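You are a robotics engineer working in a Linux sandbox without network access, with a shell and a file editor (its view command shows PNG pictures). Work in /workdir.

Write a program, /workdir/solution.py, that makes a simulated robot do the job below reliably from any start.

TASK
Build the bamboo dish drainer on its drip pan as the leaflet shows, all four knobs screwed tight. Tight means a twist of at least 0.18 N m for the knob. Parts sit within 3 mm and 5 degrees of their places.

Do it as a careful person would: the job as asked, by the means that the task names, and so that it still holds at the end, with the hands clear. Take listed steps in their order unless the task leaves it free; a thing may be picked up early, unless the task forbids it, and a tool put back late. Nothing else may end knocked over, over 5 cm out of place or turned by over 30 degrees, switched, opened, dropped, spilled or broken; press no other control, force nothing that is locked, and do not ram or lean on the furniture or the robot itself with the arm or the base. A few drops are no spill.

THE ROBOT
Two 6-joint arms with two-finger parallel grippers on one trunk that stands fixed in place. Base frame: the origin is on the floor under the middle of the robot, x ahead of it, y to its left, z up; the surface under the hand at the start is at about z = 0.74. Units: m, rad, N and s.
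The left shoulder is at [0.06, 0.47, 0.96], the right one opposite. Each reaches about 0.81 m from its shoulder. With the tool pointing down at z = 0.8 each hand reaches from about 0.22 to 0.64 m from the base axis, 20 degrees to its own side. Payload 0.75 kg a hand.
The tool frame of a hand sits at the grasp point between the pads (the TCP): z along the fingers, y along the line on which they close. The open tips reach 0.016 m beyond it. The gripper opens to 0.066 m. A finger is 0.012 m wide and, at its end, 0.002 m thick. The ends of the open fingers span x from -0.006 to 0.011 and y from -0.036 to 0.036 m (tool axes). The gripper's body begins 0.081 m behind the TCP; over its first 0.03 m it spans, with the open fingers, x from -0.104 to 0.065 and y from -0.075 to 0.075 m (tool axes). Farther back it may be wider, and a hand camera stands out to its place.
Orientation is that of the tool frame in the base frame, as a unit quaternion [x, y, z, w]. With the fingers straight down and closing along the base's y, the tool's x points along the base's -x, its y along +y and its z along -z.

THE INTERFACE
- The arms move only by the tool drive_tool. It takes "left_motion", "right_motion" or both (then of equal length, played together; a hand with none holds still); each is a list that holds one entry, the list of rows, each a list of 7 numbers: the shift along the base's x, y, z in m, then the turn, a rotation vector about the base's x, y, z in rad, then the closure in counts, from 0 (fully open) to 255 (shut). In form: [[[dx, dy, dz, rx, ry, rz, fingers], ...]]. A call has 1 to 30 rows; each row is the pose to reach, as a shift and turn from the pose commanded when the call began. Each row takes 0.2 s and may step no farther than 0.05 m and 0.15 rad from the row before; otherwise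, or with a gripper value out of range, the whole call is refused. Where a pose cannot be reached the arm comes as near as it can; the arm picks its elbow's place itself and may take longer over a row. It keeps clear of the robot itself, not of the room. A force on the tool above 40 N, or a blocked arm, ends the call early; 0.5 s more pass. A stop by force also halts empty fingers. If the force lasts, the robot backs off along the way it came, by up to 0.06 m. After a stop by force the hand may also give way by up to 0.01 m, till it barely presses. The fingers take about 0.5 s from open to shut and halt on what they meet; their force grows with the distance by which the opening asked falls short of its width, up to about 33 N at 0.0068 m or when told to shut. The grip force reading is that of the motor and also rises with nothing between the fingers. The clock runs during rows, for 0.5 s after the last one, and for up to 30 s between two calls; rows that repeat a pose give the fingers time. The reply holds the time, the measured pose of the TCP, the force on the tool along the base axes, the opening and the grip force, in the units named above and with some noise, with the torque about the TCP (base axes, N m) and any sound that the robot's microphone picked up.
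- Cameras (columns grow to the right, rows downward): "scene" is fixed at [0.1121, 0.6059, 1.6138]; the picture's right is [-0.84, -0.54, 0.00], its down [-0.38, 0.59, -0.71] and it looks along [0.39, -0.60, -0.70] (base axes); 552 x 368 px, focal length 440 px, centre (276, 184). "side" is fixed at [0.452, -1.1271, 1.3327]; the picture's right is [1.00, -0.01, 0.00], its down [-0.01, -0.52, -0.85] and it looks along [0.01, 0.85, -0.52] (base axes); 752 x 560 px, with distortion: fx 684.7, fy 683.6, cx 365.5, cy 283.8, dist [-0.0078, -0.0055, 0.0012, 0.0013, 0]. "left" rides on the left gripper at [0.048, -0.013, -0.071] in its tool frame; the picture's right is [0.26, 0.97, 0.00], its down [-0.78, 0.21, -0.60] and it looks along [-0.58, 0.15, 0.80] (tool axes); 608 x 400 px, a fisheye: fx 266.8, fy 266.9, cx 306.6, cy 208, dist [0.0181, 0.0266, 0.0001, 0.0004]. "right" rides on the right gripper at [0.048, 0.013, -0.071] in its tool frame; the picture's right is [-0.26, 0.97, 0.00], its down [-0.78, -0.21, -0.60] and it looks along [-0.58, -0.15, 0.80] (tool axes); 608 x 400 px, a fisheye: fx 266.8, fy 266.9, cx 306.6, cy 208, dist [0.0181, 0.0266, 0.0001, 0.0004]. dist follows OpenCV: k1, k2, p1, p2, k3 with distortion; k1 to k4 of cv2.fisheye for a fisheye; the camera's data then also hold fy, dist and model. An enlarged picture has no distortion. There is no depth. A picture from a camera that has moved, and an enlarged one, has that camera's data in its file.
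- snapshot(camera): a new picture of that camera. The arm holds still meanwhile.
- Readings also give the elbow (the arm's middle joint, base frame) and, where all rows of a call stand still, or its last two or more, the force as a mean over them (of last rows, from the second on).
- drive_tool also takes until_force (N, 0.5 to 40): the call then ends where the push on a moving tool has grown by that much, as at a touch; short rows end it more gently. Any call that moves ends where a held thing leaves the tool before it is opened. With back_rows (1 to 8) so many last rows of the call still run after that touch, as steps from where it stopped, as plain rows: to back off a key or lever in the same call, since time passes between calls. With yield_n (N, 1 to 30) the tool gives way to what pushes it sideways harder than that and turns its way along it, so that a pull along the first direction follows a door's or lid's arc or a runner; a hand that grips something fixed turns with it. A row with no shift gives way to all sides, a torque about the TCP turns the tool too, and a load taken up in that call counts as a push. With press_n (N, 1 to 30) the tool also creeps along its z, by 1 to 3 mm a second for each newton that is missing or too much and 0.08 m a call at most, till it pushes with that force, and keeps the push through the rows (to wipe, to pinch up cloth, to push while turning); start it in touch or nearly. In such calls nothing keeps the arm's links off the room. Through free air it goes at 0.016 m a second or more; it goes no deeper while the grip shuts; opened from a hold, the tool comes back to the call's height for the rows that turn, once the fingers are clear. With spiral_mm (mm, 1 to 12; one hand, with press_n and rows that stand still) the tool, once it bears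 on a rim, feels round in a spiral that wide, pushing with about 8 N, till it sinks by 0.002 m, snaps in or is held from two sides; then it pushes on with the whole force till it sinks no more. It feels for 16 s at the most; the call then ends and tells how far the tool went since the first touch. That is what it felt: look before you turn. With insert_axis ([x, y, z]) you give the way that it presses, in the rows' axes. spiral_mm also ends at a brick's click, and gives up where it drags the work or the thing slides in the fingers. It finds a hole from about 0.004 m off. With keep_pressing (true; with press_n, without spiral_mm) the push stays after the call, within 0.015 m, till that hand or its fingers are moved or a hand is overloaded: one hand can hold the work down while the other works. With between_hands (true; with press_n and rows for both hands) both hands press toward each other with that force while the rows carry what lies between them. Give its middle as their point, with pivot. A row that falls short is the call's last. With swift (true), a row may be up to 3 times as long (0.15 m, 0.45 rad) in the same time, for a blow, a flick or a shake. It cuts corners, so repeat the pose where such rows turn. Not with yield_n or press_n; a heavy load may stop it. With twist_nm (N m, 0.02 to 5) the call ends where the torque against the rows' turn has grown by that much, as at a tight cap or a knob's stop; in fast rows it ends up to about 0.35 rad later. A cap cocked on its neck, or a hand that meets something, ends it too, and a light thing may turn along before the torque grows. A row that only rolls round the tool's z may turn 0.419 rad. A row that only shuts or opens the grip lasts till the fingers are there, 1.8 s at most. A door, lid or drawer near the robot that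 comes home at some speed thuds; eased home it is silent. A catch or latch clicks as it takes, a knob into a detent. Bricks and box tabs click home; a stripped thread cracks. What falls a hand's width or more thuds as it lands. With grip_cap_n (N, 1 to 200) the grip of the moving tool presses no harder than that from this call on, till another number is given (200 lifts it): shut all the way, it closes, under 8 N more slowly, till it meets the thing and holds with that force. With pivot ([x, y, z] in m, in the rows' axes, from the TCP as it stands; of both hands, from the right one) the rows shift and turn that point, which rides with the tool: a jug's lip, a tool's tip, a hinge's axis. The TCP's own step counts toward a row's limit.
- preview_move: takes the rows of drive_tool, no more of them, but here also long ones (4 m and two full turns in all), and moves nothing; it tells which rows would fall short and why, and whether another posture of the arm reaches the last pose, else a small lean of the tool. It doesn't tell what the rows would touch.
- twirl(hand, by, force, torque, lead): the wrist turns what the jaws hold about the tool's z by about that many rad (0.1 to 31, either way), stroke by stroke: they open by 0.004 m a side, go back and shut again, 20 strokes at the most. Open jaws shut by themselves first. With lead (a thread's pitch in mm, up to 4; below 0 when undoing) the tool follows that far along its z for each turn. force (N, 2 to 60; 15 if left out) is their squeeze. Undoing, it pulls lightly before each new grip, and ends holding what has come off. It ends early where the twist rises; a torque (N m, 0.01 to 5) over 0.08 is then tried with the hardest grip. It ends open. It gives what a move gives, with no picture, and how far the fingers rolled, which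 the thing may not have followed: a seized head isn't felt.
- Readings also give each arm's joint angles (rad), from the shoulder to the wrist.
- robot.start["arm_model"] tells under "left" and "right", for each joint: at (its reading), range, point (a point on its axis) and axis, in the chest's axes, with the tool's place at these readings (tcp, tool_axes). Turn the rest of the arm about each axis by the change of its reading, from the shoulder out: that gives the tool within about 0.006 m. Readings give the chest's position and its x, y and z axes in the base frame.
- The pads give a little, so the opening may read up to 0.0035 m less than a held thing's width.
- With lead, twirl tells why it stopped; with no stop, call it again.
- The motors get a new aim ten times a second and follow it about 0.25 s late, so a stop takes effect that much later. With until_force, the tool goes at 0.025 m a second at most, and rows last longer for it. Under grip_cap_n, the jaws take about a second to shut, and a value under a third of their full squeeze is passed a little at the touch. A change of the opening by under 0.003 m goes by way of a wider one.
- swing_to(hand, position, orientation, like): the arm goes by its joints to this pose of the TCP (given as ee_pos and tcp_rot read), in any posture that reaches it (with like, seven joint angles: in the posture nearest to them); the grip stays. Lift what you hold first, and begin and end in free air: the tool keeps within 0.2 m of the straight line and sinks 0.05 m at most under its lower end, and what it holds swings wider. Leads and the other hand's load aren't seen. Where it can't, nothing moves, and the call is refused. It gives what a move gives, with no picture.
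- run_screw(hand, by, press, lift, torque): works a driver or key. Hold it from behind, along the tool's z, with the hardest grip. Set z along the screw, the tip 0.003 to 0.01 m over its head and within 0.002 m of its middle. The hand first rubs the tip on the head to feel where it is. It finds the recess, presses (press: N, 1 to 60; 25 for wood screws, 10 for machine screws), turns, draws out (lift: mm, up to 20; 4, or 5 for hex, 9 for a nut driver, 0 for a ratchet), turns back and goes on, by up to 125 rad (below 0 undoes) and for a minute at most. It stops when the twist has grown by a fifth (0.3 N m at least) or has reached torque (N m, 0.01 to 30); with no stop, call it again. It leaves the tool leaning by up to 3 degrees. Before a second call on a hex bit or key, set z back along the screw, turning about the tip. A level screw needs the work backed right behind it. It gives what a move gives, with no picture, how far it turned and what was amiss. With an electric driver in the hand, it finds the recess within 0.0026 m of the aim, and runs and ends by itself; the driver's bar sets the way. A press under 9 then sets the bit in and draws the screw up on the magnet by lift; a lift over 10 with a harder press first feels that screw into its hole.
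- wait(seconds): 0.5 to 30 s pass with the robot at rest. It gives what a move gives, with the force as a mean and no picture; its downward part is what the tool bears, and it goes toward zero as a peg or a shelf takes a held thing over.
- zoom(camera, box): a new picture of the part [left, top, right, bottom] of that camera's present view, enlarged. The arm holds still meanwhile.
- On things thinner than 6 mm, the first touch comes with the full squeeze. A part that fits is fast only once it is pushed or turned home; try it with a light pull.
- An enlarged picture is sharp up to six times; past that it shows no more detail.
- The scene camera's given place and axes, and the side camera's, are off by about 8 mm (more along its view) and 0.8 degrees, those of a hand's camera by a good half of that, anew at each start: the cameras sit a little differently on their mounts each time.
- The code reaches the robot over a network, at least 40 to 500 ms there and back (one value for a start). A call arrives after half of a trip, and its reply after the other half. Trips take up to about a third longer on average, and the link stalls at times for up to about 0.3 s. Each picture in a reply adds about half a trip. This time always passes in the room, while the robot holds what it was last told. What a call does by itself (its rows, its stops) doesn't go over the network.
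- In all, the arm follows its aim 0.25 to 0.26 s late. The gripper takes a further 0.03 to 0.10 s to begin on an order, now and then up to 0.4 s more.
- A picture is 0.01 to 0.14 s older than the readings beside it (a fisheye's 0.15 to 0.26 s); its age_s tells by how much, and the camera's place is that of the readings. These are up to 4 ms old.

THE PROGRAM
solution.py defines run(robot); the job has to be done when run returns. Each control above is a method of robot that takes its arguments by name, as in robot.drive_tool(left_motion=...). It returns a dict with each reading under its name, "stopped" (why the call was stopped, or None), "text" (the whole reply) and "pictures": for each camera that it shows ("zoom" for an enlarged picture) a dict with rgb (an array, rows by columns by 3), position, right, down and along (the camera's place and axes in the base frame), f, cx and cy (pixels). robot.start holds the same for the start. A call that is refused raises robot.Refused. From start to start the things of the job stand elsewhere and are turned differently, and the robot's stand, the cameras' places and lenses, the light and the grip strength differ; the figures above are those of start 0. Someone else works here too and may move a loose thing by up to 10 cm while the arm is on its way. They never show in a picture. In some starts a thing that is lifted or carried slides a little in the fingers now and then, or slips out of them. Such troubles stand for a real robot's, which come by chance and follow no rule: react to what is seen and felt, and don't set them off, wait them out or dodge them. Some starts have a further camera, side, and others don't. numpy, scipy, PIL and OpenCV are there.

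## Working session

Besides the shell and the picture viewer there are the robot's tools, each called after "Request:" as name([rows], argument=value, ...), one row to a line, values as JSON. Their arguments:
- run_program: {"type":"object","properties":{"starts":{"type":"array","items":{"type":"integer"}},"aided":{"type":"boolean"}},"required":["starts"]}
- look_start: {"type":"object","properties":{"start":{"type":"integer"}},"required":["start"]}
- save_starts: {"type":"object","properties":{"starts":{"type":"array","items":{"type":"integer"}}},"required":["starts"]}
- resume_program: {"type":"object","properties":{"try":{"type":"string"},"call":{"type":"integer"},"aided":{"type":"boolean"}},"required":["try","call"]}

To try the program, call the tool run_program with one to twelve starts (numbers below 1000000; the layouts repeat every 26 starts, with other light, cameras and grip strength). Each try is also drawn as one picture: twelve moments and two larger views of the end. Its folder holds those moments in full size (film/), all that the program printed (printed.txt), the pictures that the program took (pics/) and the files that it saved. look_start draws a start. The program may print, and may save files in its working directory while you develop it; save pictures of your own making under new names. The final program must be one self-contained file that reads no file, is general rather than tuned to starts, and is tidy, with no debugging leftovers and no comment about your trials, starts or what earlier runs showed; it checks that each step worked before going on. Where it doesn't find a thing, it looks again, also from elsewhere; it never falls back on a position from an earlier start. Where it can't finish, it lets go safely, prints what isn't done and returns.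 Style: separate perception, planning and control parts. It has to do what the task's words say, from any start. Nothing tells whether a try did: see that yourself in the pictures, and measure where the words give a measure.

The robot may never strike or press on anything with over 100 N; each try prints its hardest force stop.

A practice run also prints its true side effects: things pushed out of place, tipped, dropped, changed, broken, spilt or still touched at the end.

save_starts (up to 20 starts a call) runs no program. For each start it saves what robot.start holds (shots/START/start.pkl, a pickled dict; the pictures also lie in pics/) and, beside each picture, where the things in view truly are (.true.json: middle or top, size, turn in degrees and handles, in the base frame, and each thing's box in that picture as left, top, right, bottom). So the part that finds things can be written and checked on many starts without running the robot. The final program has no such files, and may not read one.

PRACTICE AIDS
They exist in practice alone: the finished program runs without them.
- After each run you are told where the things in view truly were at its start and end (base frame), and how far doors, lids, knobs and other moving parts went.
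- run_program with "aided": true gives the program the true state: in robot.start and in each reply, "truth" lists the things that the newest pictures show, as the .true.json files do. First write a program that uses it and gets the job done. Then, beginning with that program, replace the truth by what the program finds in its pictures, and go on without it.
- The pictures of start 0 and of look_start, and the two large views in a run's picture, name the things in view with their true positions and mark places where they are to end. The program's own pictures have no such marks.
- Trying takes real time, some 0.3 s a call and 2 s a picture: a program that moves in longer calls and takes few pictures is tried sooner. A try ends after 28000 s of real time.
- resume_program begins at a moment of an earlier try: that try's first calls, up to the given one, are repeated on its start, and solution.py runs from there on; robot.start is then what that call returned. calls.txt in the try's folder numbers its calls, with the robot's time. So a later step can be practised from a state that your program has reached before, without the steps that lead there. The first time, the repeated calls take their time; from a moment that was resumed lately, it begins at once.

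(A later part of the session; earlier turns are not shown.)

```bash
cd /workdir && ls && wc -l src/*.py dev/*.py
```

```text
__pycache__
build.py
dev
last.sh
layouts.py
mont.py
ov.py
pics
runs
shots
solution.py
src
start0
   151 src/a_geometry.py
   103 src/b_kit.py
   113 src/c_kinematics.py
   687 src/d_perception.py
   134 src/e_space.py
   363 src/f_grasps.py
   226 src/g_control.py
    41 dev/ba1.py
    42 dev/ba2.py
    86 dev/base.py
    16 dev/chroma.py
    16 dev/col1.py
     9 dev/ed.py
    36 dev/exp.py
    15 dev/fing.py
    13 dev/hand1.py
    26 dev/harness.py
    28 dev/kin1.py
    16 dev/kin2.py
    16 dev/kin3.py
  1792 dev/lib.py
    12 dev/plot.py
    14 dev/s1.py
     5 dev/s2.py
    18 dev/s3.py
    29 dev/sift1.py
    47 dev/sim.py
    10 dev/t1.py
    20 dev/t2.py
     8 dev/t3.py
    30 dev/tools.py
   135 dev/vis.py
  4257 total
```

```bash
cd /workdir && cat src/a_geometry.py src/b_kit.py
```

```text
"""Builds the bamboo dish drainer on its drip pan with a two-armed robot.

The file has these parts: geometry, the kit, the robot's kinematics, perception
(pictures to poses), planning (poses to grasps and places), control (the arms) and the job.
Lengths are in metres, angles in radians, poses are 4 x 4 matrices.
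"""
import itertools
from dataclasses import dataclass
from functools import cached_property

import cv2
import numpy as np
from scipy.spatial import ConvexHull
from scipy.spatial.distance import cdist
from scipy.spatial.transform import Rotation

# ======================================================================================
# Geometry
# ======================================================================================

X, Y, Z = np.eye(3)
MM = 0.001
TABLE = 0.74


def rotation(vector):
    return Rotation.from_rotvec(np.reshape(vector, (-1, 3))).as_matrix().reshape(np.shape(vector) + (3,))


def rotation_vector(matrix):
    return Rotation.from_matrix(matrix).as_rotvec()


def length(vectors):
    return np.linalg.norm(vectors, axis=-1)


def unit(vectors):
    return vectors / np.maximum(length(vectors), 1e-12)[..., None]


def wrap(angle, period=2 * np.pi):
    return (angle + period / 2) % period - period / 2


def pose(axes=np.eye(3), place=(0.0, 0.0, 0.0)):
    """One pose, or a stack of poses where the arguments are stacks."""
    axes, place = np.asarray(axes), np.asarray(place)
    result = np.zeros(np.broadcast_shapes(axes.shape[:-2], place.shape[:-1]) + (4, 4))
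    result[..., :3, :3], result[..., :3, 3], result[..., 3, 3] = axes, place, 1.0
    return result


def shift(vector):
    return pose(place=vector)


def turn(axis, angle):
    return pose(rotation(np.multiply.outer(angle, axis)))


def inverse(frame):
    back = np.swapaxes(frame[..., :3, :3], -1, -2)
    return pose(back, -(back @ frame[..., :3, 3:])[..., 0])


def transform(frame, points):
    """Points under one pose; a list of points under a stack of poses gives a stack of lists."""
    moved = np.asarray(points) @ np.swapaxes(frame[..., :3, :3], -1, -2)
    return moved + (frame[:3, 3] if frame.ndim == 2 else frame[..., None, :3, 3])


def small_pose(twist):
    return pose(rotation(twist[3:]), twist[:3])


def difference(goal, start):
    """The shift and the rotation vector, in base axes, that lead from start to goal."""
    return np.r_[goal[:3, 3] - start[:3, 3], rotation_vector(goal[:3, :3] @ start[:3, :3].T)]


def displaced(frame, step):
    return pose(rotation(step[3:]) @ frame[:3, :3], frame[:3, 3] + step[:3])


def adjoint(frame):
    """Carries a twist (shift, turn) from a frame's own axes to its parent's."""
    axes = frame[:3, :3]
    result = np.zeros((6, 6))
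    result[:3, :3] = result[3:, 3:] = axes
    x, y, z = frame[:3, 3]
    result[:3, 3:] = np.array([[0, -z, y], [z, 0, -x], [-y, x, 0]]) @ axes
    return result


def heading(frame):
    return np.arctan2(frame[..., 1, 0], frame[..., 0, 0])


def flat_pose(x, y, yaw, z=TABLE):
    x, y, yaw, z = np.broadcast_arrays(x, y, yaw, z)
    return pose(rotation(yaw[..., None] * Z), np.stack([x, y, z], -1))


def aligning(source, target):
    """The least rotation that turns one direction into another."""
    return Rotation.align_vectors([target], [source])[0].as_matrix()


class Solid:
    """A convex solid of one material, given by its corners in millimetres."""

    def __init__(self, corners, material):
        self.corners = np.array(corners, float) * MM
        self.material = material
        self.low, self.high = self.corners.min(0), self.corners.max(0)
        self.middle = self.corners.mean(0)
        self.radius = length(self.corners - self.middle).max()
        hull = ConvexHull(self.corners)
        planes = hull.equations
        face, corner = np.nonzero(hull.neighbors > np.arange(len(planes))[:, None])
        other = hull.neighbors[face, corner]
        sharp = (planes[face, :3] * planes[other, :3]).sum(1) < 1 - 1e-7
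        ends = [hull.simplices[face, (corner + k) % 3] for k in (1, 2)]
        self.edges = self.corners[np.stack(ends, 1)[sharp]]
        self.edge_planes = np.stack([planes[face], planes[other]], 1)[sharp]
        self.planes = planes[np.unique(planes.round(6), axis=0, return_index=True)[1]]


def cloud(solids, spacing):
    """Points spread over solids, about so far apart."""
    lines = [np.linspace(a, b, int(length(a - b) / spacing) + 2) for solid in solids for a, b in (
        solid.edges if len(solid.corners) > 12 else itertools.combinations(solid.corners, 2))]
    points = np.vstack([solid.corners for solid in solids] + lines)
    return points[np.unique((points / spacing).round(), axis=0, return_index=True)[1]]


def box(xs, ys, zs):
    return list(itertools.product(xs, ys, zs))


def lathe(profile, x=0.0, y=0.0, sides=24):
    """Corners of a round solid with the given (radius, height) profile."""
    swell = 2 / (1 + np.cos(np.pi / sides))
    return [(x + swell * r * np.cos(a), y + swell * r * np.sin(a), z)
            for r, z in profile for a in np.arange(sides) * 2 * np.pi / sides]


def rounded_rectangle(half_x, half_y, radius, z):
    return [(sx * (half_x - radius + radius * np.cos(a)), sy * (half_y - radius + radius * np.sin(a)), z)
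            for sx in (-1, 1) for sy in (-1, 1) for a in np.linspace(0, np.pi / 2, 5)]
# ======================================================================================
# The kit. A part's frame lies under its middle, x along its length, z up as built.
# ======================================================================================

SOCKET_X, SOCKET_Y = 115.0, 85.0
PAN_FLOOR = 3.7
POST_TOP, STUD_TOP, BAR_TOP = 87.5, 113.0, 45.0
SLAT_PITCH, SLAT_NOTCH = 30.0, 5.0
RAIL_TOP, TENON = 14.0, 13.0
LONG_PEG_HOLES = (-78.0, -26.0, 26.0, 78.0)
SHORT_PEG_HOLES = (-65.0, 0.0, 65.0)


class Kind:
    """A kind of part: its solids, and the rolls about its x axis in which it can lie."""

    def __init__(self, name, solids, rolls=(0,), is_round=False):
        self.name, self.solids, self.is_round = name, solids, is_round
        self.material = solids[0].material
        self.corners = np.vstack([solid.corners for solid in solids])
        self.low, self.high = self.corners.min(0), self.corners.max(0)
        self.middle = (self.low + self.high) / 2
        self.bounds = np.array(box(*zip(self.low, self.high)))
        self.cloud = cloud(solids, 0.008)
        self.spins = turn(Z, np.linspace(0, 2 * np.pi, 16 if is_round else 2, endpoint=False))
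        self.rests = []
        for roll in rolls:
            rolled = turn(X, np.radians(roll)) @ shift(-solids[0].middle)
            self.rests.append(shift(-Z * transform(rolled, self.corners)[:, 2].min()) @ rolled)


def pan_solids():
    tray = rounded_rectangle(129, 99, 2, 0) + rounded_rectangle(139.2, 109.2, 13, 12.7)
    return [Solid(tray, "steel")] + [
        Solid(lathe([(15, 3), (15, 24.5), (13.5, 26)], x, y), "steel")
        for x in (-SOCKET_X, SOCKET_X) for y in (-SOCKET_Y, SOCKET_Y)]


def frame_solids():
    solids = [Solid(box((-76, 76), (-6, 6), (31.5, BAR_TOP)), "bamboo")]
    for x in (-SOCKET_Y, SOCKET_Y):
        solids.append(Solid(lathe([(9, 0), (10, 1), (10, POST_TOP)], x), "bamboo"))
        solids.append(Solid(lathe([(2.75, POST_TOP), (2.75, STUD_TOP - 1), (1.8, STUD_TOP)], x, sides=12), "bamboo"))
    for k in range(-3, 3):
        low, high = max(k * SLAT_PITCH + 6.6, -76), min((k + 1) * SLAT_PITCH - 6.6, 76)
        tooth = box((low, high), (-6, 6), (BAR_TOP, 50.8)) + box((low + 1.5, high - 1.5), (-5, 5), (52.3,))
        solids.append(Solid(tooth, "bamboo"))
    return solids


def slat_solids():
    spans = ((-133, -121.6), (-108.4, 108.4), (121.6, 133))
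    return [Solid(box((-133, 133), (-6, 6), (SLAT_NOTCH, 15.3)) + box((-132.3, 132.3), (-5.3, 5.3), (16,)), "bamboo")] + [
        Solid(box((low, high), (-6, 6), (1.5, SLAT_NOTCH)) + box((low + 1.5, high - 1.5), (-5, 5), (0,)), "bamboo")
        for low, high in spans]


def rail_solids(peg_holes):
    holes = [(x, 4.0) for x in peg_holes] + [(-SOCKET_X, 3.4), (SOCKET_X, 3.4)]
    return [Solid(box((-133, 133), (-11, 11), (0, RAIL_TOP)), "rail")] + [
        Solid(lathe([(r, z - 0.02), (r, z + 0.02)], x, sides=16), "hole") for x, r in holes for z in (0, RAIL_TOP)]


def peg_solids(height):
    return [Solid(lathe([(6.5, TENON), (6.5, height - 12), (3, height)]), "bamboo"),
            Solid(lathe([(3, 0), (3.9, 1), (3.9, TENON)], sides=16), "bamboo")]


PAN = Kind("drip pan", pan_solids())
BLOCK = Kind("peg block", [Solid(box((-85, 85), (-40, 40), (0, 20)), "block")])
FRAME = Kind("end frame", frame_solids(), (90,))
SLAT = Kind("slat", slat_solids(), (0, 90, 180))
LONG_RAIL = Kind("four-peg rail", rail_solids(LONG_PEG_HOLES), (0, 90))
SHORT_RAIL = Kind("three-peg rail", rail_solids(SHORT_PEG_HOLES), (0, 90))
KNOB = Kind("knob", [Solid(lathe([(13.9, 0), (13.9, 12), (11.8, 15)]), "knob")], (0, 90), is_round=True)
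LONG_PEG = Kind("long peg", peg_solids(113), (90,), is_round=True)
SHORT_PEG = Kind("short peg", peg_solids(78), (90,), is_round=True)
RAILS, PEGS = (LONG_RAIL, SHORT_RAIL), (LONG_PEG, SHORT_PEG)

LOOSE_KINDS = [PAN, BLOCK, LONG_RAIL, SHORT_RAIL] + 2 * [FRAME] + 5 * [SLAT] + 4 * [KNOB]
PEGS_IN_BLOCK = ([(LONG_PEG, shift(np.array([x, 21, 7]) * MM)) for x in (-63, -21, 21, 63)]
                 + [(SHORT_PEG, shift(np.array([x, -21, 7]) * MM)) for x in (-42, 0, 42)])


class Seat:
    """A part's place on the pan. Its key points meet their counterparts when it is still entry above that place."""

    def __init__(self, kind, place, entry, keys=(0,), yaw=0.0):
        self.kind, self.entry = kind, entry * MM
        self.local = shift(np.array(place) * MM) @ turn(Z, yaw)
        self.keys = np.outer(keys, X) * MM


ENDS, SIDES = (-SOCKET_X, SOCKET_X), (-SOCKET_Y, SOCKET_Y)
DECK = PAN_FLOOR + POST_TOP + RAIL_TOP
LEAFLET = [
    [Seat(FRAME, (x, 0, PAN_FLOOR), 26 - PAN_FLOOR, SIDES, np.pi / 2) for x in ENDS],
    [Seat(SLAT, (0, k * SLAT_PITCH, PAN_FLOOR + BAR_TOP - SLAT_NOTCH), 12.3, ENDS) for k in range(-2, 3)],
    [Seat(kind, (0, y, DECK - RAIL_TOP), STUD_TOP - POST_TOP, ENDS) for kind, y in zip((SHORT_RAIL, LONG_RAIL), SIDES)],
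    [Seat(KNOB, (x, y, DECK), STUD_TOP - POST_TOP - RAIL_TOP) for x in ENDS for y in SIDES],
    [Seat(LONG_PEG, (x, SOCKET_Y, DECK - TENON), TENON) for x in LONG_PEG_HOLES],
    [Seat(SHORT_PEG, (x, -SOCKET_Y, DECK - TENON), TENON) for x in SHORT_PEG_HOLES],
]
```

```bash
cd /workdir && cat src/c_kinematics.py && sed -n 1,330p src/d_perception.py
```

```text
# ======================================================================================
# The robot's kinematics
# ======================================================================================

UPPER_ARM, FOREARM, WRIST_TO_TOOL = np.array([0.06, 0.0, 0.3]), 0.3, 0.1997
FINGER_TIP, FINGER_MIDDLE, FULL_OPENING = 0.016, 0.0025, 0.066
JOINT_LOW = np.array([-2.0, -1.2, 0.5, -1.9, 0.3, -2.9])
JOINT_HIGH = np.array([2.0, 1.17, 2.7, 1.9, 2.1, 2.9])
CAMERA_MOUNTS = {
    "left": pose(rotation([-0.5438, -0.4183, 1.2639]), [0.0479, -0.0127, -0.0715]),
    "right": pose(rotation([-0.4479, -0.5825, 1.7596]), [0.0480, 0.0127, -0.0708]),
}
FINGER = Solid(box((-2, 7), (0, 2), (16,)) + box((-25, 30), (3, 24), (-42,)) + box((-17, 22), (4, 25), (-75,)), "robot")
HAND = [Solid(corners, "robot") for corners in (
    box((-20, 22), (-75, 75), (-97, -74)), box((20, 65), (-24, 24), (-96, -73)),
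    box((-118, -40), (-25, 25), (-138, -95)), box((-40, 25), (-27, 27), (-222, -86)))]
LINK = Solid(box((-28, 28), (-32, 32), (-20, 320)), "robot")


class Linkage:
    """An arm's geometry, with the errors of its readings as far as they have been learnt.

    The errors are six joint offsets, a twist of the shoulder and a twist of the camera's mount.
    """

    SPREAD = np.r_[0.015, 0.02, 0.02, 0.04, 0.04, 0.06, [0.004] * 3, 0.004, 0.004, 1e-4, [0.005] * 3, [0.006] * 3]

    def __init__(self, name, shoulder):
        self.name, self.shoulder = name, np.array(shoulder)
        self.side = np.sign(shoulder[1])
        self.errors = np.zeros(18)
        self.slots = None
        self.joints, self.gap = np.zeros(6), FULL_OPENING

    @staticmethod
    def chain(base, joints):
        """The frames of the six joints and of the tool, for a posture or a stack of them."""
        turns = rotation(np.array([Z, Y, Y, Z, Y, Z]) * joints[..., None])
        links = np.moveaxis(pose(turns, [0 * Z, 0 * Z, UPPER_ARM, FOREARM * Z, 0 * Z, 0 * Z]), -3, 0)
        return np.stack(list(itertools.accumulate([base, *links, shift(WRIST_TO_TOOL * Z)], np.matmul))[1:], -3)

    @staticmethod
    def axes(frames):
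        return frames[np.arange(6), :3, [2, 1, 1, 2, 1, 2]]

    @staticmethod
    def angles(base, tools):
        """Joint angles, elbow up, for a tool pose or a stack of them; beyond reach the elbow is straight."""
        local = inverse(base) @ tools
        wrist = local[..., :3, 3] - WRIST_TO_TOOL * local[..., :3, 2]
        upper, crook = length(UPPER_ARM), np.arctan2(UPPER_ARM[0], UPPER_ARM[2])
        bend = np.arccos(np.clip((length(wrist) ** 2 - upper ** 2 - FOREARM ** 2) / (2 * upper * FOREARM), -1, 1))
        waist = np.arctan2(wrist[..., 1], wrist[..., 0])
        lean = (np.arctan2(length(wrist[..., :2]), wrist[..., 2])
                - np.arctan2(FOREARM * np.sin(bend), upper + FOREARM * np.cos(bend)))
        cw, sw, cp, sp = np.cos(waist), np.sin(waist), np.cos(lean + bend), np.sin(lean + bend)
        forearm = np.stack([cw * cp, sw * cp, -sp, -sw, cw, 0 * cw, cw * sp, sw * sp, cp], -1)
        m = forearm.reshape(waist.shape + (3, 3)) @ local[..., :3, :3]
        return np.stack([waist, lean - crook, bend + crook, np.arctan2(m[..., 1, 2], m[..., 0, 2]),
                         np.arccos(np.clip(m[..., 2, 2], -1, 1)), np.arctan2(m[..., 2, 1], -m[..., 2, 0])], -1)

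    def read_pose(self, joints):
        """The tool pose as the robot itself reckons it."""
        return self.chain(shift(self.shoulder), joints)[..., -1, :, :]

    def read_joints(self, tool):
        return self.angles(shift(self.shoulder), tool)

    def base(self):
        return shift(self.shoulder) @ small_pose(self.errors[6:12])

    def mount(self):
        return CAMERA_MOUNTS[self.name] @ small_pose(self.errors[12:])

    def frames(self, joints=None):
        return self.chain(self.base(), (self.joints if joints is None else joints) + self.errors[:6])

    def pose(self, joints=None):
        """The true tool pose."""
        return self.frames(joints)[..., -1, :, :]

    def solve(self, tools):
        """The joint readings at which the tool truly has these poses."""
        return self.angles(self.base(), tools) - self.errors[:6]

    def slack(self, tools):
        """How far the joints stay within their working range; below zero a pose is out of reach."""
        joints = self.solve(tools)
        return np.minimum(joints - JOINT_LOW, JOINT_HIGH - joints).min(-1)

    def jacobian(self, joints):
        frames = self.frames(joints)
        axes = self.axes(frames)
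        return np.vstack([np.cross(axes, frames[-1, :3, 3] - frames[:6, :3, 3]).T, axes.T])

    def twists(self, size, joints=None):
        """How the tool moves, as a twist in the base frame, with each of the estimator's unknowns."""
        frames = self.frames(joints)
        axes = self.axes(frames)
        result = np.zeros((6, size))
        result[:, self.slots[:6]] = np.vstack([np.cross(frames[:6, :3, 3], axes).T, axes.T])
        result[:, self.slots[6:12]] = adjoint(self.base())
        return result

    def solids(self, joints, gap, fingers_only=False):
        """The arm as a list of (solid, pose)."""
        frames = self.frames(joints)
        finger = shift(Y * gap / 2)
        mirror = shift(2 * FINGER_MIDDLE * X) @ turn(Z, np.pi)
        result = [(FINGER, frames[-1] @ finger), (FINGER, frames[-1] @ mirror @ finger)]
        if not fingers_only:
            result += [(solid, frames[-1]) for solid in HAND] + [(LINK, frames[2]), (LINK, frames[1])]
        return result
# ======================================================================================
# Perception: colours
# ======================================================================================

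# Colours are (lightness, red - green, green - blue) in a picture scaled so that the table
# has TABLE_RGB. Each material has a few shades, each followed by its spread.
TABLE_RGB = np.array([130.0, 112.0, 94.0])
PALETTE = {
    "table": [(135, 19, 18, 22, 4, 4), (100, 17, 17, 18, 4, 4), (62, 12, 13, 16, 3.5, 4)],
    "bamboo": [(195, 35, 62, 35, 8, 9), (135, 31, 56, 30, 6, 9), (80, 24, 48, 22, 6, 9), (180, 10, 52, 30, 12, 9)],
    "rail": [(120, 42, 26, 24, 6, 7), (88, 44, 36, 20, 7, 8), (48, 30, 28, 14, 6, 7)],
    "knob": [(80, 23, 14, 14, 3.5, 4.5), (50, 24, 17, 14, 3.5, 5), (27, 18, 14, 10, 3.5, 5)],
    "block": [(148, 53, 49, 25, 6, 7), (80, 40, 48, 20, 5, 7)],
    "steel": [(170, 0, -3, 40, 6, 8), (95, 0, 2, 28, 5, 6)],
    "hole": [(24, 18, 11, 14, 5, 5), (55, 27, 18, 14, 5, 6)],
    "robot": [(12, 1, 2, 12, 3, 5), (22, 6, 9, 10, 3, 4)],
}
MATERIALS = list(PALETTE)
SHADES = np.array([shade for shades in PALETTE.values() for shade in shades], np.float32)
FIRST_SHADES = np.cumsum([0] + [len(shades) for shades in PALETTE.values()])[:-1]
TYPICAL = np.array([(110, 18, 18), (140, 32, 56), (100, 44, 30), (50, 24, 17), (140, 53, 49), (120, 1, 1),
                    (35, 20, 14), (15, 1, 3)], np.float32)
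CONTRAST_SCALE = np.array([40, 7, 8], np.float32)
FEATURES = np.array([[0.5, 0.5, 0], [1, -1, 0], [0, 1, -1]])
ROBOT = MATERIALS.index("robot")


def likeness(colours):
    """For a list of colours, how well each material fits, from 0 to 1."""
    weights = SHADES[:, 3:] ** -2
    misfit = (colours ** 2 @ weights.T - 2 * colours @ (SHADES[:, :3] * weights).T
              + (SHADES[:, :3] ** 2 * weights).sum(1))
    return (1 + np.minimum.reduceat(misfit, FIRST_SHADES, axis=1) / 6) ** -4


def sample(image, pixels):
    """Bilinear samples of an image at a two-dimensional array of pixels."""
    return cv2.remap(image, pixels.astype(np.float32), None, cv2.INTER_LINEAR, borderMode=cv2.BORDER_REPLICATE)


def table_colour(views):
    """The commonest bright colour where these views meet the table's plane."""
    colours = []
    for view in views:
        pixels = np.mgrid[6:view.size[0]:16, 6:view.size[1]:16].reshape(2, -1).T
        camera = view.pose()
        rays = view.rays(pixels, camera)
        points = camera[:3, 3] + rays * (TABLE - camera[2, 3]) / np.minimum(rays[:, 2:], -1e-6)
        pixels = pixels[(abs(points[:, 0] - 0.56) < 0.22) & (abs(points[:, 1]) < 0.6)]
        colours.append(view.rgb[pixels[:, 1], pixels[:, 0]])
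    colours = np.vstack(colours)
    keys = np.log(colours + 4) @ FEATURES.T / (0.3, 0.025, 0.03)
    bright = keys[:, 0] > np.percentile(keys[:, 0], 90) - 3.5
    colours, keys = colours[bright], keys[bright]
    seeds = keys[::len(keys) // 200 + 1]
    apart = length(keys - seeds[:, None])
    return np.median(colours[apart[np.exp(-apart ** 2 / 2).sum(1).argmax()] < 2], axis=0)


# ======================================================================================
# Perception: outlines in one picture
# ======================================================================================

class View:
    """An enlarged, hence undistorted, picture from a hand's camera."""

    PLAY = np.r_[[0.0003] * 3, [0.001] * 3]

    def __init__(self, picture, linkage, other):
        self.linkage, self.gap = linkage, linkage.gap
        self.other, self.other_posture = other, (other.joints.copy(), other.gap)
        left, _, right = np.linalg.svd(np.array([picture["right"], picture["down"], picture["along"]]).T)
        camera = pose(left @ right, picture["position"])
        self.joints = linkage.read_joints(camera @ inverse(CAMERA_MOUNTS[linkage.name]))
        self.focal, self.centre = picture["f"], np.array([picture["cx"], picture["cy"]]) - 0.5
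        self.rgb = cv2.GaussianBlur(np.asarray(picture["rgb"], np.float32), (0, 0), 0.7)
        self.size = np.array(self.rgb.shape[1::-1])
        self.colours = None
        self.play = np.zeros(6)

    def balance(self, table_rgb):
        self.colours = cv2.transform(self.rgb, FEATURES * (TABLE_RGB / table_rgb))
        self.rgb = None

    def pose(self):
        return self.linkage.pose(self.joints) @ small_pose(self.play) @ self.linkage.mount()

    def project(self, points, camera):
        """Pixels and depths of points in the base frame."""
        local = transform(inverse(camera), points)
        return self.focal * local[..., :2] / np.maximum(local[..., 2:], 1e-3) + self.centre, local[..., 2]

    def rays(self, pixels, camera):
        return np.c_[(pixels - self.centre) / self.focal, np.ones(len(pixels))] @ camera[:3, :3].T

    def contains(self, pixels, margin=4):
        return ((pixels > margin) & (pixels < self.size - 1 - margin)).all(-1)

    def robot_solids(self):
        return self.linkage.solids(self.joints, self.gap, True) + self.other.solids(*self.other_posture)


def cast(solids, eye, rays):
    """The depth and the material at which each ray first meets one of the (solid, pose) pairs."""
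    depth, material = np.full(len(rays), np.inf), np.zeros(len(rays), int)
    directions = unit(rays)
    for solid, frame in solids:
        towards = transform(frame, solid.middle) - eye
        spare = towards @ towards - solid.radius ** 2
        near = np.flatnonzero(directions @ towards > np.sqrt(spare)) if spare > 0 else np.arange(len(rays))
        if not len(near):
            continue
        normals = solid.planes[:, :3] @ frame[:3, :3].T
        rate = normals @ rays[near].T + 1e-12
        reach = -(normals @ (eye - frame[:3, 3]) + solid.planes[:, 3])[:, None] / rate
        enter = np.where(rate < 0, reach, -np.inf).max(0)
        hit = (enter > 0) & (enter < np.where(rate > 0, reach, np.inf).min(0)) & (enter < depth[near])
        depth[near[hit]], material[near[hit]] = enter[hit], MATERIALS.index(solid.material)
    return depth, material


def silhouette(solid, eye, spacing):
    """Points on a solid's outline, spacing radians apart as seen from the eye, with outward normals."""
    sides = solid.edge_planes[..., :3] @ eye + solid.edge_planes[..., 3]
    edges = solid.edges[sides[:, 0] * sides[:, 1] < 0]
    first, second = unit(edges[:, 0] - eye), unit(edges[:, 1] - eye)
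    spans = length(first - second) / spacing
    ends = np.cumsum(spans)
    marks = np.arange(0.5, spans.sum())
    edge = np.searchsorted(ends, marks)
    share = ((ends[edge] - marks) / spans[edge])[:, None]
    weights = np.stack([share, 1 - share], 1) / length(edges[edge] - eye)[..., None]
    normals = unit(np.cross(first[edge], second[edge]))
    return (edges[edge] * weights).sum(1) / weights.sum(1), -normals * np.sign(normals @ (solid.middle - eye))[:, None]


class Outline:
    """Points where the outlines of parts should show in a view, and the edges found near them."""

    def __init__(self, view, parts, scenery):
        self.view, self.parts = view, parts
        camera = view.pose()
        eye = camera[:3, 3]
        rows = [np.zeros((0, 8))]
        for index, part in enumerate(parts):
            frame = part.pose()
            pixels, depth = view.project(transform(frame, part.kind.bounds), camera)
            if (depth < 0.02).all() or (pixels.max(0) < 0).any() or (pixels.min(0) > view.size).any():
                continue
            for solid in part.kind.solids:
                spacing = (2.5 if solid.radius < 0.02 else 5.0) / view.focal
                points, normals = silhouette(solid, transform(inverse(frame), eye), spacing)
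                tags = np.full((len(points), 2), (index, MATERIALS.index(solid.material)))
                rows.append(np.hstack([points, normals, tags]))
        self.rows = np.vstack(rows)
        self.locate()
        rays = view.rays(self.pixels, camera) * self.depth[:, None]
        grazing = (unit(rays)[:, 2] > -0.3) & (length(rays) > 0.17)
        self.keep((self.depth > 0.02) & view.contains(self.pixels) & ~grazing)
        probes = np.vstack([self.pixels - 1.5 * self.normals, self.pixels + 2.5 * self.normals])
        depths, materials = cast(scenery + view.robot_solids(), eye, view.rays(probes, camera))
        (inner_depth, outer_depth), (inner, outer) = depths.reshape(2, -1), materials.reshape(2, -1)
        self.rows = np.c_[self.rows, outer]
        self.keep((inner == self.inside) & (abs(inner_depth - self.depth) < 0.012)
                  & (outer != inner) & (outer != ROBOT) & (outer_depth > self.depth - 0.006))
        self.edges = self.strength = self.hidden = self.matched = None

    def keep(self, chosen):
        self.rows = self.rows[chosen]
        self.locate()

    def locate(self):
        """Projects the points by the present estimate; levers tell how a twist moves them across the outline."""
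        camera = self.view.pose()
        self.owner, self.inside = self.rows[:, 6].astype(int), self.rows[:, 7].astype(int)
        frames = np.array([part.pose() for part in self.parts]).reshape(-1, 4, 4)[self.owner]
        points = (frames[:, :3, :3] @ self.rows[:, :3, None])[..., 0] + frames[:, :3, 3]
        self.normals = unit((frames[:, :3, :3] @ self.rows[:, 3:6, None])[..., 0] @ camera[:3, :2])
        self.pixels, self.depth = self.view.project(points, camera)
        slope = ((self.pixels - self.view.centre) * self.normals).sum(1)
        gradient = np.c_[self.normals * self.view.focal, -slope] @ camera[:3, :3].T / self.depth[:, None]
        self.levers = np.c_[gradient, np.cross(points, gradient)]
        self.groups = [(self.parts[index], np.flatnonzero(self.owner == index)) for index in np.unique(self.owner)]

    def search(self, reach):
        """Finds, up to reach pixels across the outline, the three best edges of the right colours."""
        steps = np.arange(-int(reach.max()) - 4, int(reach.max()) + 5.0)
        lines = self.pixels[:, None] + steps[:, None] * self.normals[:, None]
        along = self.normals[:, None, ::-1] * (1.5, -1.5)
        colours = sum(sample(self.view.colours, lines + k * along) for k in (-1, 0, 1)) / 3
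        outside = self.rows[:, 8].astype(int)
        contrast = TYPICAL[self.inside] - TYPICAL[outside]
        key = contrast / CONTRAST_SCALE ** 2
        signal = (colours @ (key / (key * contrast).sum(1)[:, None])[..., None])[..., 0]
        slope = signal[:, :-2] - signal[:, 2:]
        before, here, after = slope[:, 2:-4], slope[:, 3:-3], slope[:, 4:-2]
        drop = (signal[:, 1:-7] + signal[:, 2:-6] - signal[:, 6:-2] - signal[:, 7:-1]) / 2
        row, column = np.nonzero((here >= before) & (here > after) & (drop > 0.22) & (here > 0.1)
                                 & (abs(steps[4:-4]) <= reach[:, None]) & self.view.contains(lines[:, 4:-4], 2))
        rivals = np.tile(np.isin(MATERIALS, ("table", "steel", "robot", "bamboo")), (len(row), 1))
        count = np.arange(len(row))
        rivals[count, outside[row]], rivals[count, self.inside[row]] = True, False
        shares = []
        for first in (1, 6):
            fits = likeness((colours[row, column + first] + colours[row, column + first + 1]) / 2)
            own = fits[count, self.inside[row]]
            shares.append(own / (own + (fits * rivals).max(1) + 1e-4))
        strength = np.zeros(here.shape)
        strength[row, column] = (np.minimum(drop[row, column] / 0.7, 1) * shares[0] * (1 - shares[1])
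                                 * (fits.argmax(1) != ROBOT))
        offsets = steps[4:-4] + 0.5 * (before - after) / np.minimum(before - 2 * here + after, -1e-6)
        best = np.argsort(-strength / (1 + (steps[4:-4] / reach[:, None]) ** 2), axis=1)[:, :3]
        self.strength = np.take_along_axis(strength * (strength > 0.2), best, 1)
        self.edges = self.pixels[:, None] + np.take_along_axis(offsets, best, 1)[..., None] * self.normals[:, None]
        beside = colours[:, len(steps) // 2 + np.array([-2, 3])].reshape(-1, 3)
        self.hidden = (likeness(beside).argmax(1) == ROBOT).reshape(-1, 2).any(1)

    def noise(self):
        """The pixels by which an edge may miss a rightly placed outline."""
        return np.hypot(0.5, 0.00025 * self.view.focal / self.depth)

    def residuals(self, scale):
        """For each point, the way to its likeliest edge in pixels, and a weight that discounts strays."""
        offsets = ((self.edges - self.pixels[:, None]) * self.normals[:, None]).sum(2)
        weights = self.strength / (1 + (offsets / scale[:, None]) ** 2) ** 2
        chosen = np.arange(len(offsets)), weights.argmax(1)
        self.matched = (self.strength[chosen] > 0) & (abs(offsets[chosen]) < 3 * self.noise())
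        return offsets[chosen], weights[chosen]


@dataclass
class Evidence:
    """How many outline points of a part should have shown, and the share that did."""
    points: int = 0
    share: float = 0.0

    @property
    def confirms(self):
        return self.points >= 12 and self.share >= 0.5

    @property
    def refutes(self):
        return self.points >= 12 and self.share < 0.3


def weigh_evidence(part, outlines):
    """The few points that alone fix a direction, such as a slat's ends, count for more."""
    rows = [np.c_[outline.levers[group, :3], outline.matched[group]][~outline.hidden[group]]
            for outline in outlines for owner, group in outline.groups if owner is part]
    rows = np.vstack(rows + [np.zeros((0, 4))])
    if not len(rows):
        return Evidence()
    ways, matched = unit(rows[:, :3]), rows[:, 3]
    weights = (ways @ np.linalg.inv(ways.T @ ways / len(ways) + 0.1 * np.eye(3)) * ways).sum(1)
    return Evidence(len(rows), np.average(matched, weights=weights))


# ======================================================================================
# Perception: the estimate of the whole scene
# ======================================================================================

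class Part:
    """A thing of the kit. It rides on its parent: the pan, the block, a hand, or None for the table."""

    def __init__(self, kind, parent=None, local=None):
        self.kind, self.parent, self.local = kind, parent, local
        self.slots = self.seat = None

    def __str__(self):
        return self.kind.name

    def root(self):
        return self.parent.root() if isinstance(self.parent, Part) else self

    @property
    def located(self):
        return self.local is not None and self.root().local is not None

    def pose(self):
        return self.local if self.parent is None else self.parent.pose() @ self.local

    def middle(self):
        return transform(self.pose(), self.kind.middle)

    def twists(self, size):
        result = np.zeros((6, size)) if self.parent is None else self.parent.twists(size)
        result[:, self.slots] = adjoint(self.pose())
        return result


def lying(shift_spread, turn_spread):
    """The spread of a part that lies flat on something level."""
    return np.array([shift_spread, shift_spread, 0.0001, 0.0007, 0.0007, turn_spread])


class Scene:
    """A Kalman filter over the arms' errors and the parts' poses, fed with outlines."""

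    def __init__(self, linkages):
        self.linkages = linkages
        self.parts = [Part(kind) for kind in LOOSE_KINDS]
        self.pan, self.block = self.parts[:2]
        self.parts += [Part(kind, self.block, local) for kind, local in PEGS_IN_BLOCK]
        size = 0
        for thing in self.linkages + self.parts:
            count = 6 if isinstance(thing, Part) else 18
            thing.slots, size = np.arange(size, size + count), size + count
        self.covariance = np.zeros((size, size))
        self.start_afresh()
        self.fixtures, self.table = [], None

    def other(self, linkage):
        return self.linkages[linkage is self.linkages[0]]

    def start_afresh(self):
        """Keeps the estimate, but forgets how well it is known."""
        self.covariance[:] = 0
        for linkage in self.linkages:
            self.covariance[linkage.slots, linkage.slots] = Linkage.SPREAD ** 2
        for part in self.parts:
            if part.parent is self.block:
                self.covariance[part.slots, part.slots] = np.array([3e-4, 3e-4, 2e-4, 0.01, 0.01, 0]) ** 2
            elif part.located:
                self.loosen(part, lying(0.02, 0.1))

    def located(self):
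        return [part for part in self.parts if part.located]

    def group(self, root):
        return [part for part in self.parts if part.root() is root and part.local is not None]
```

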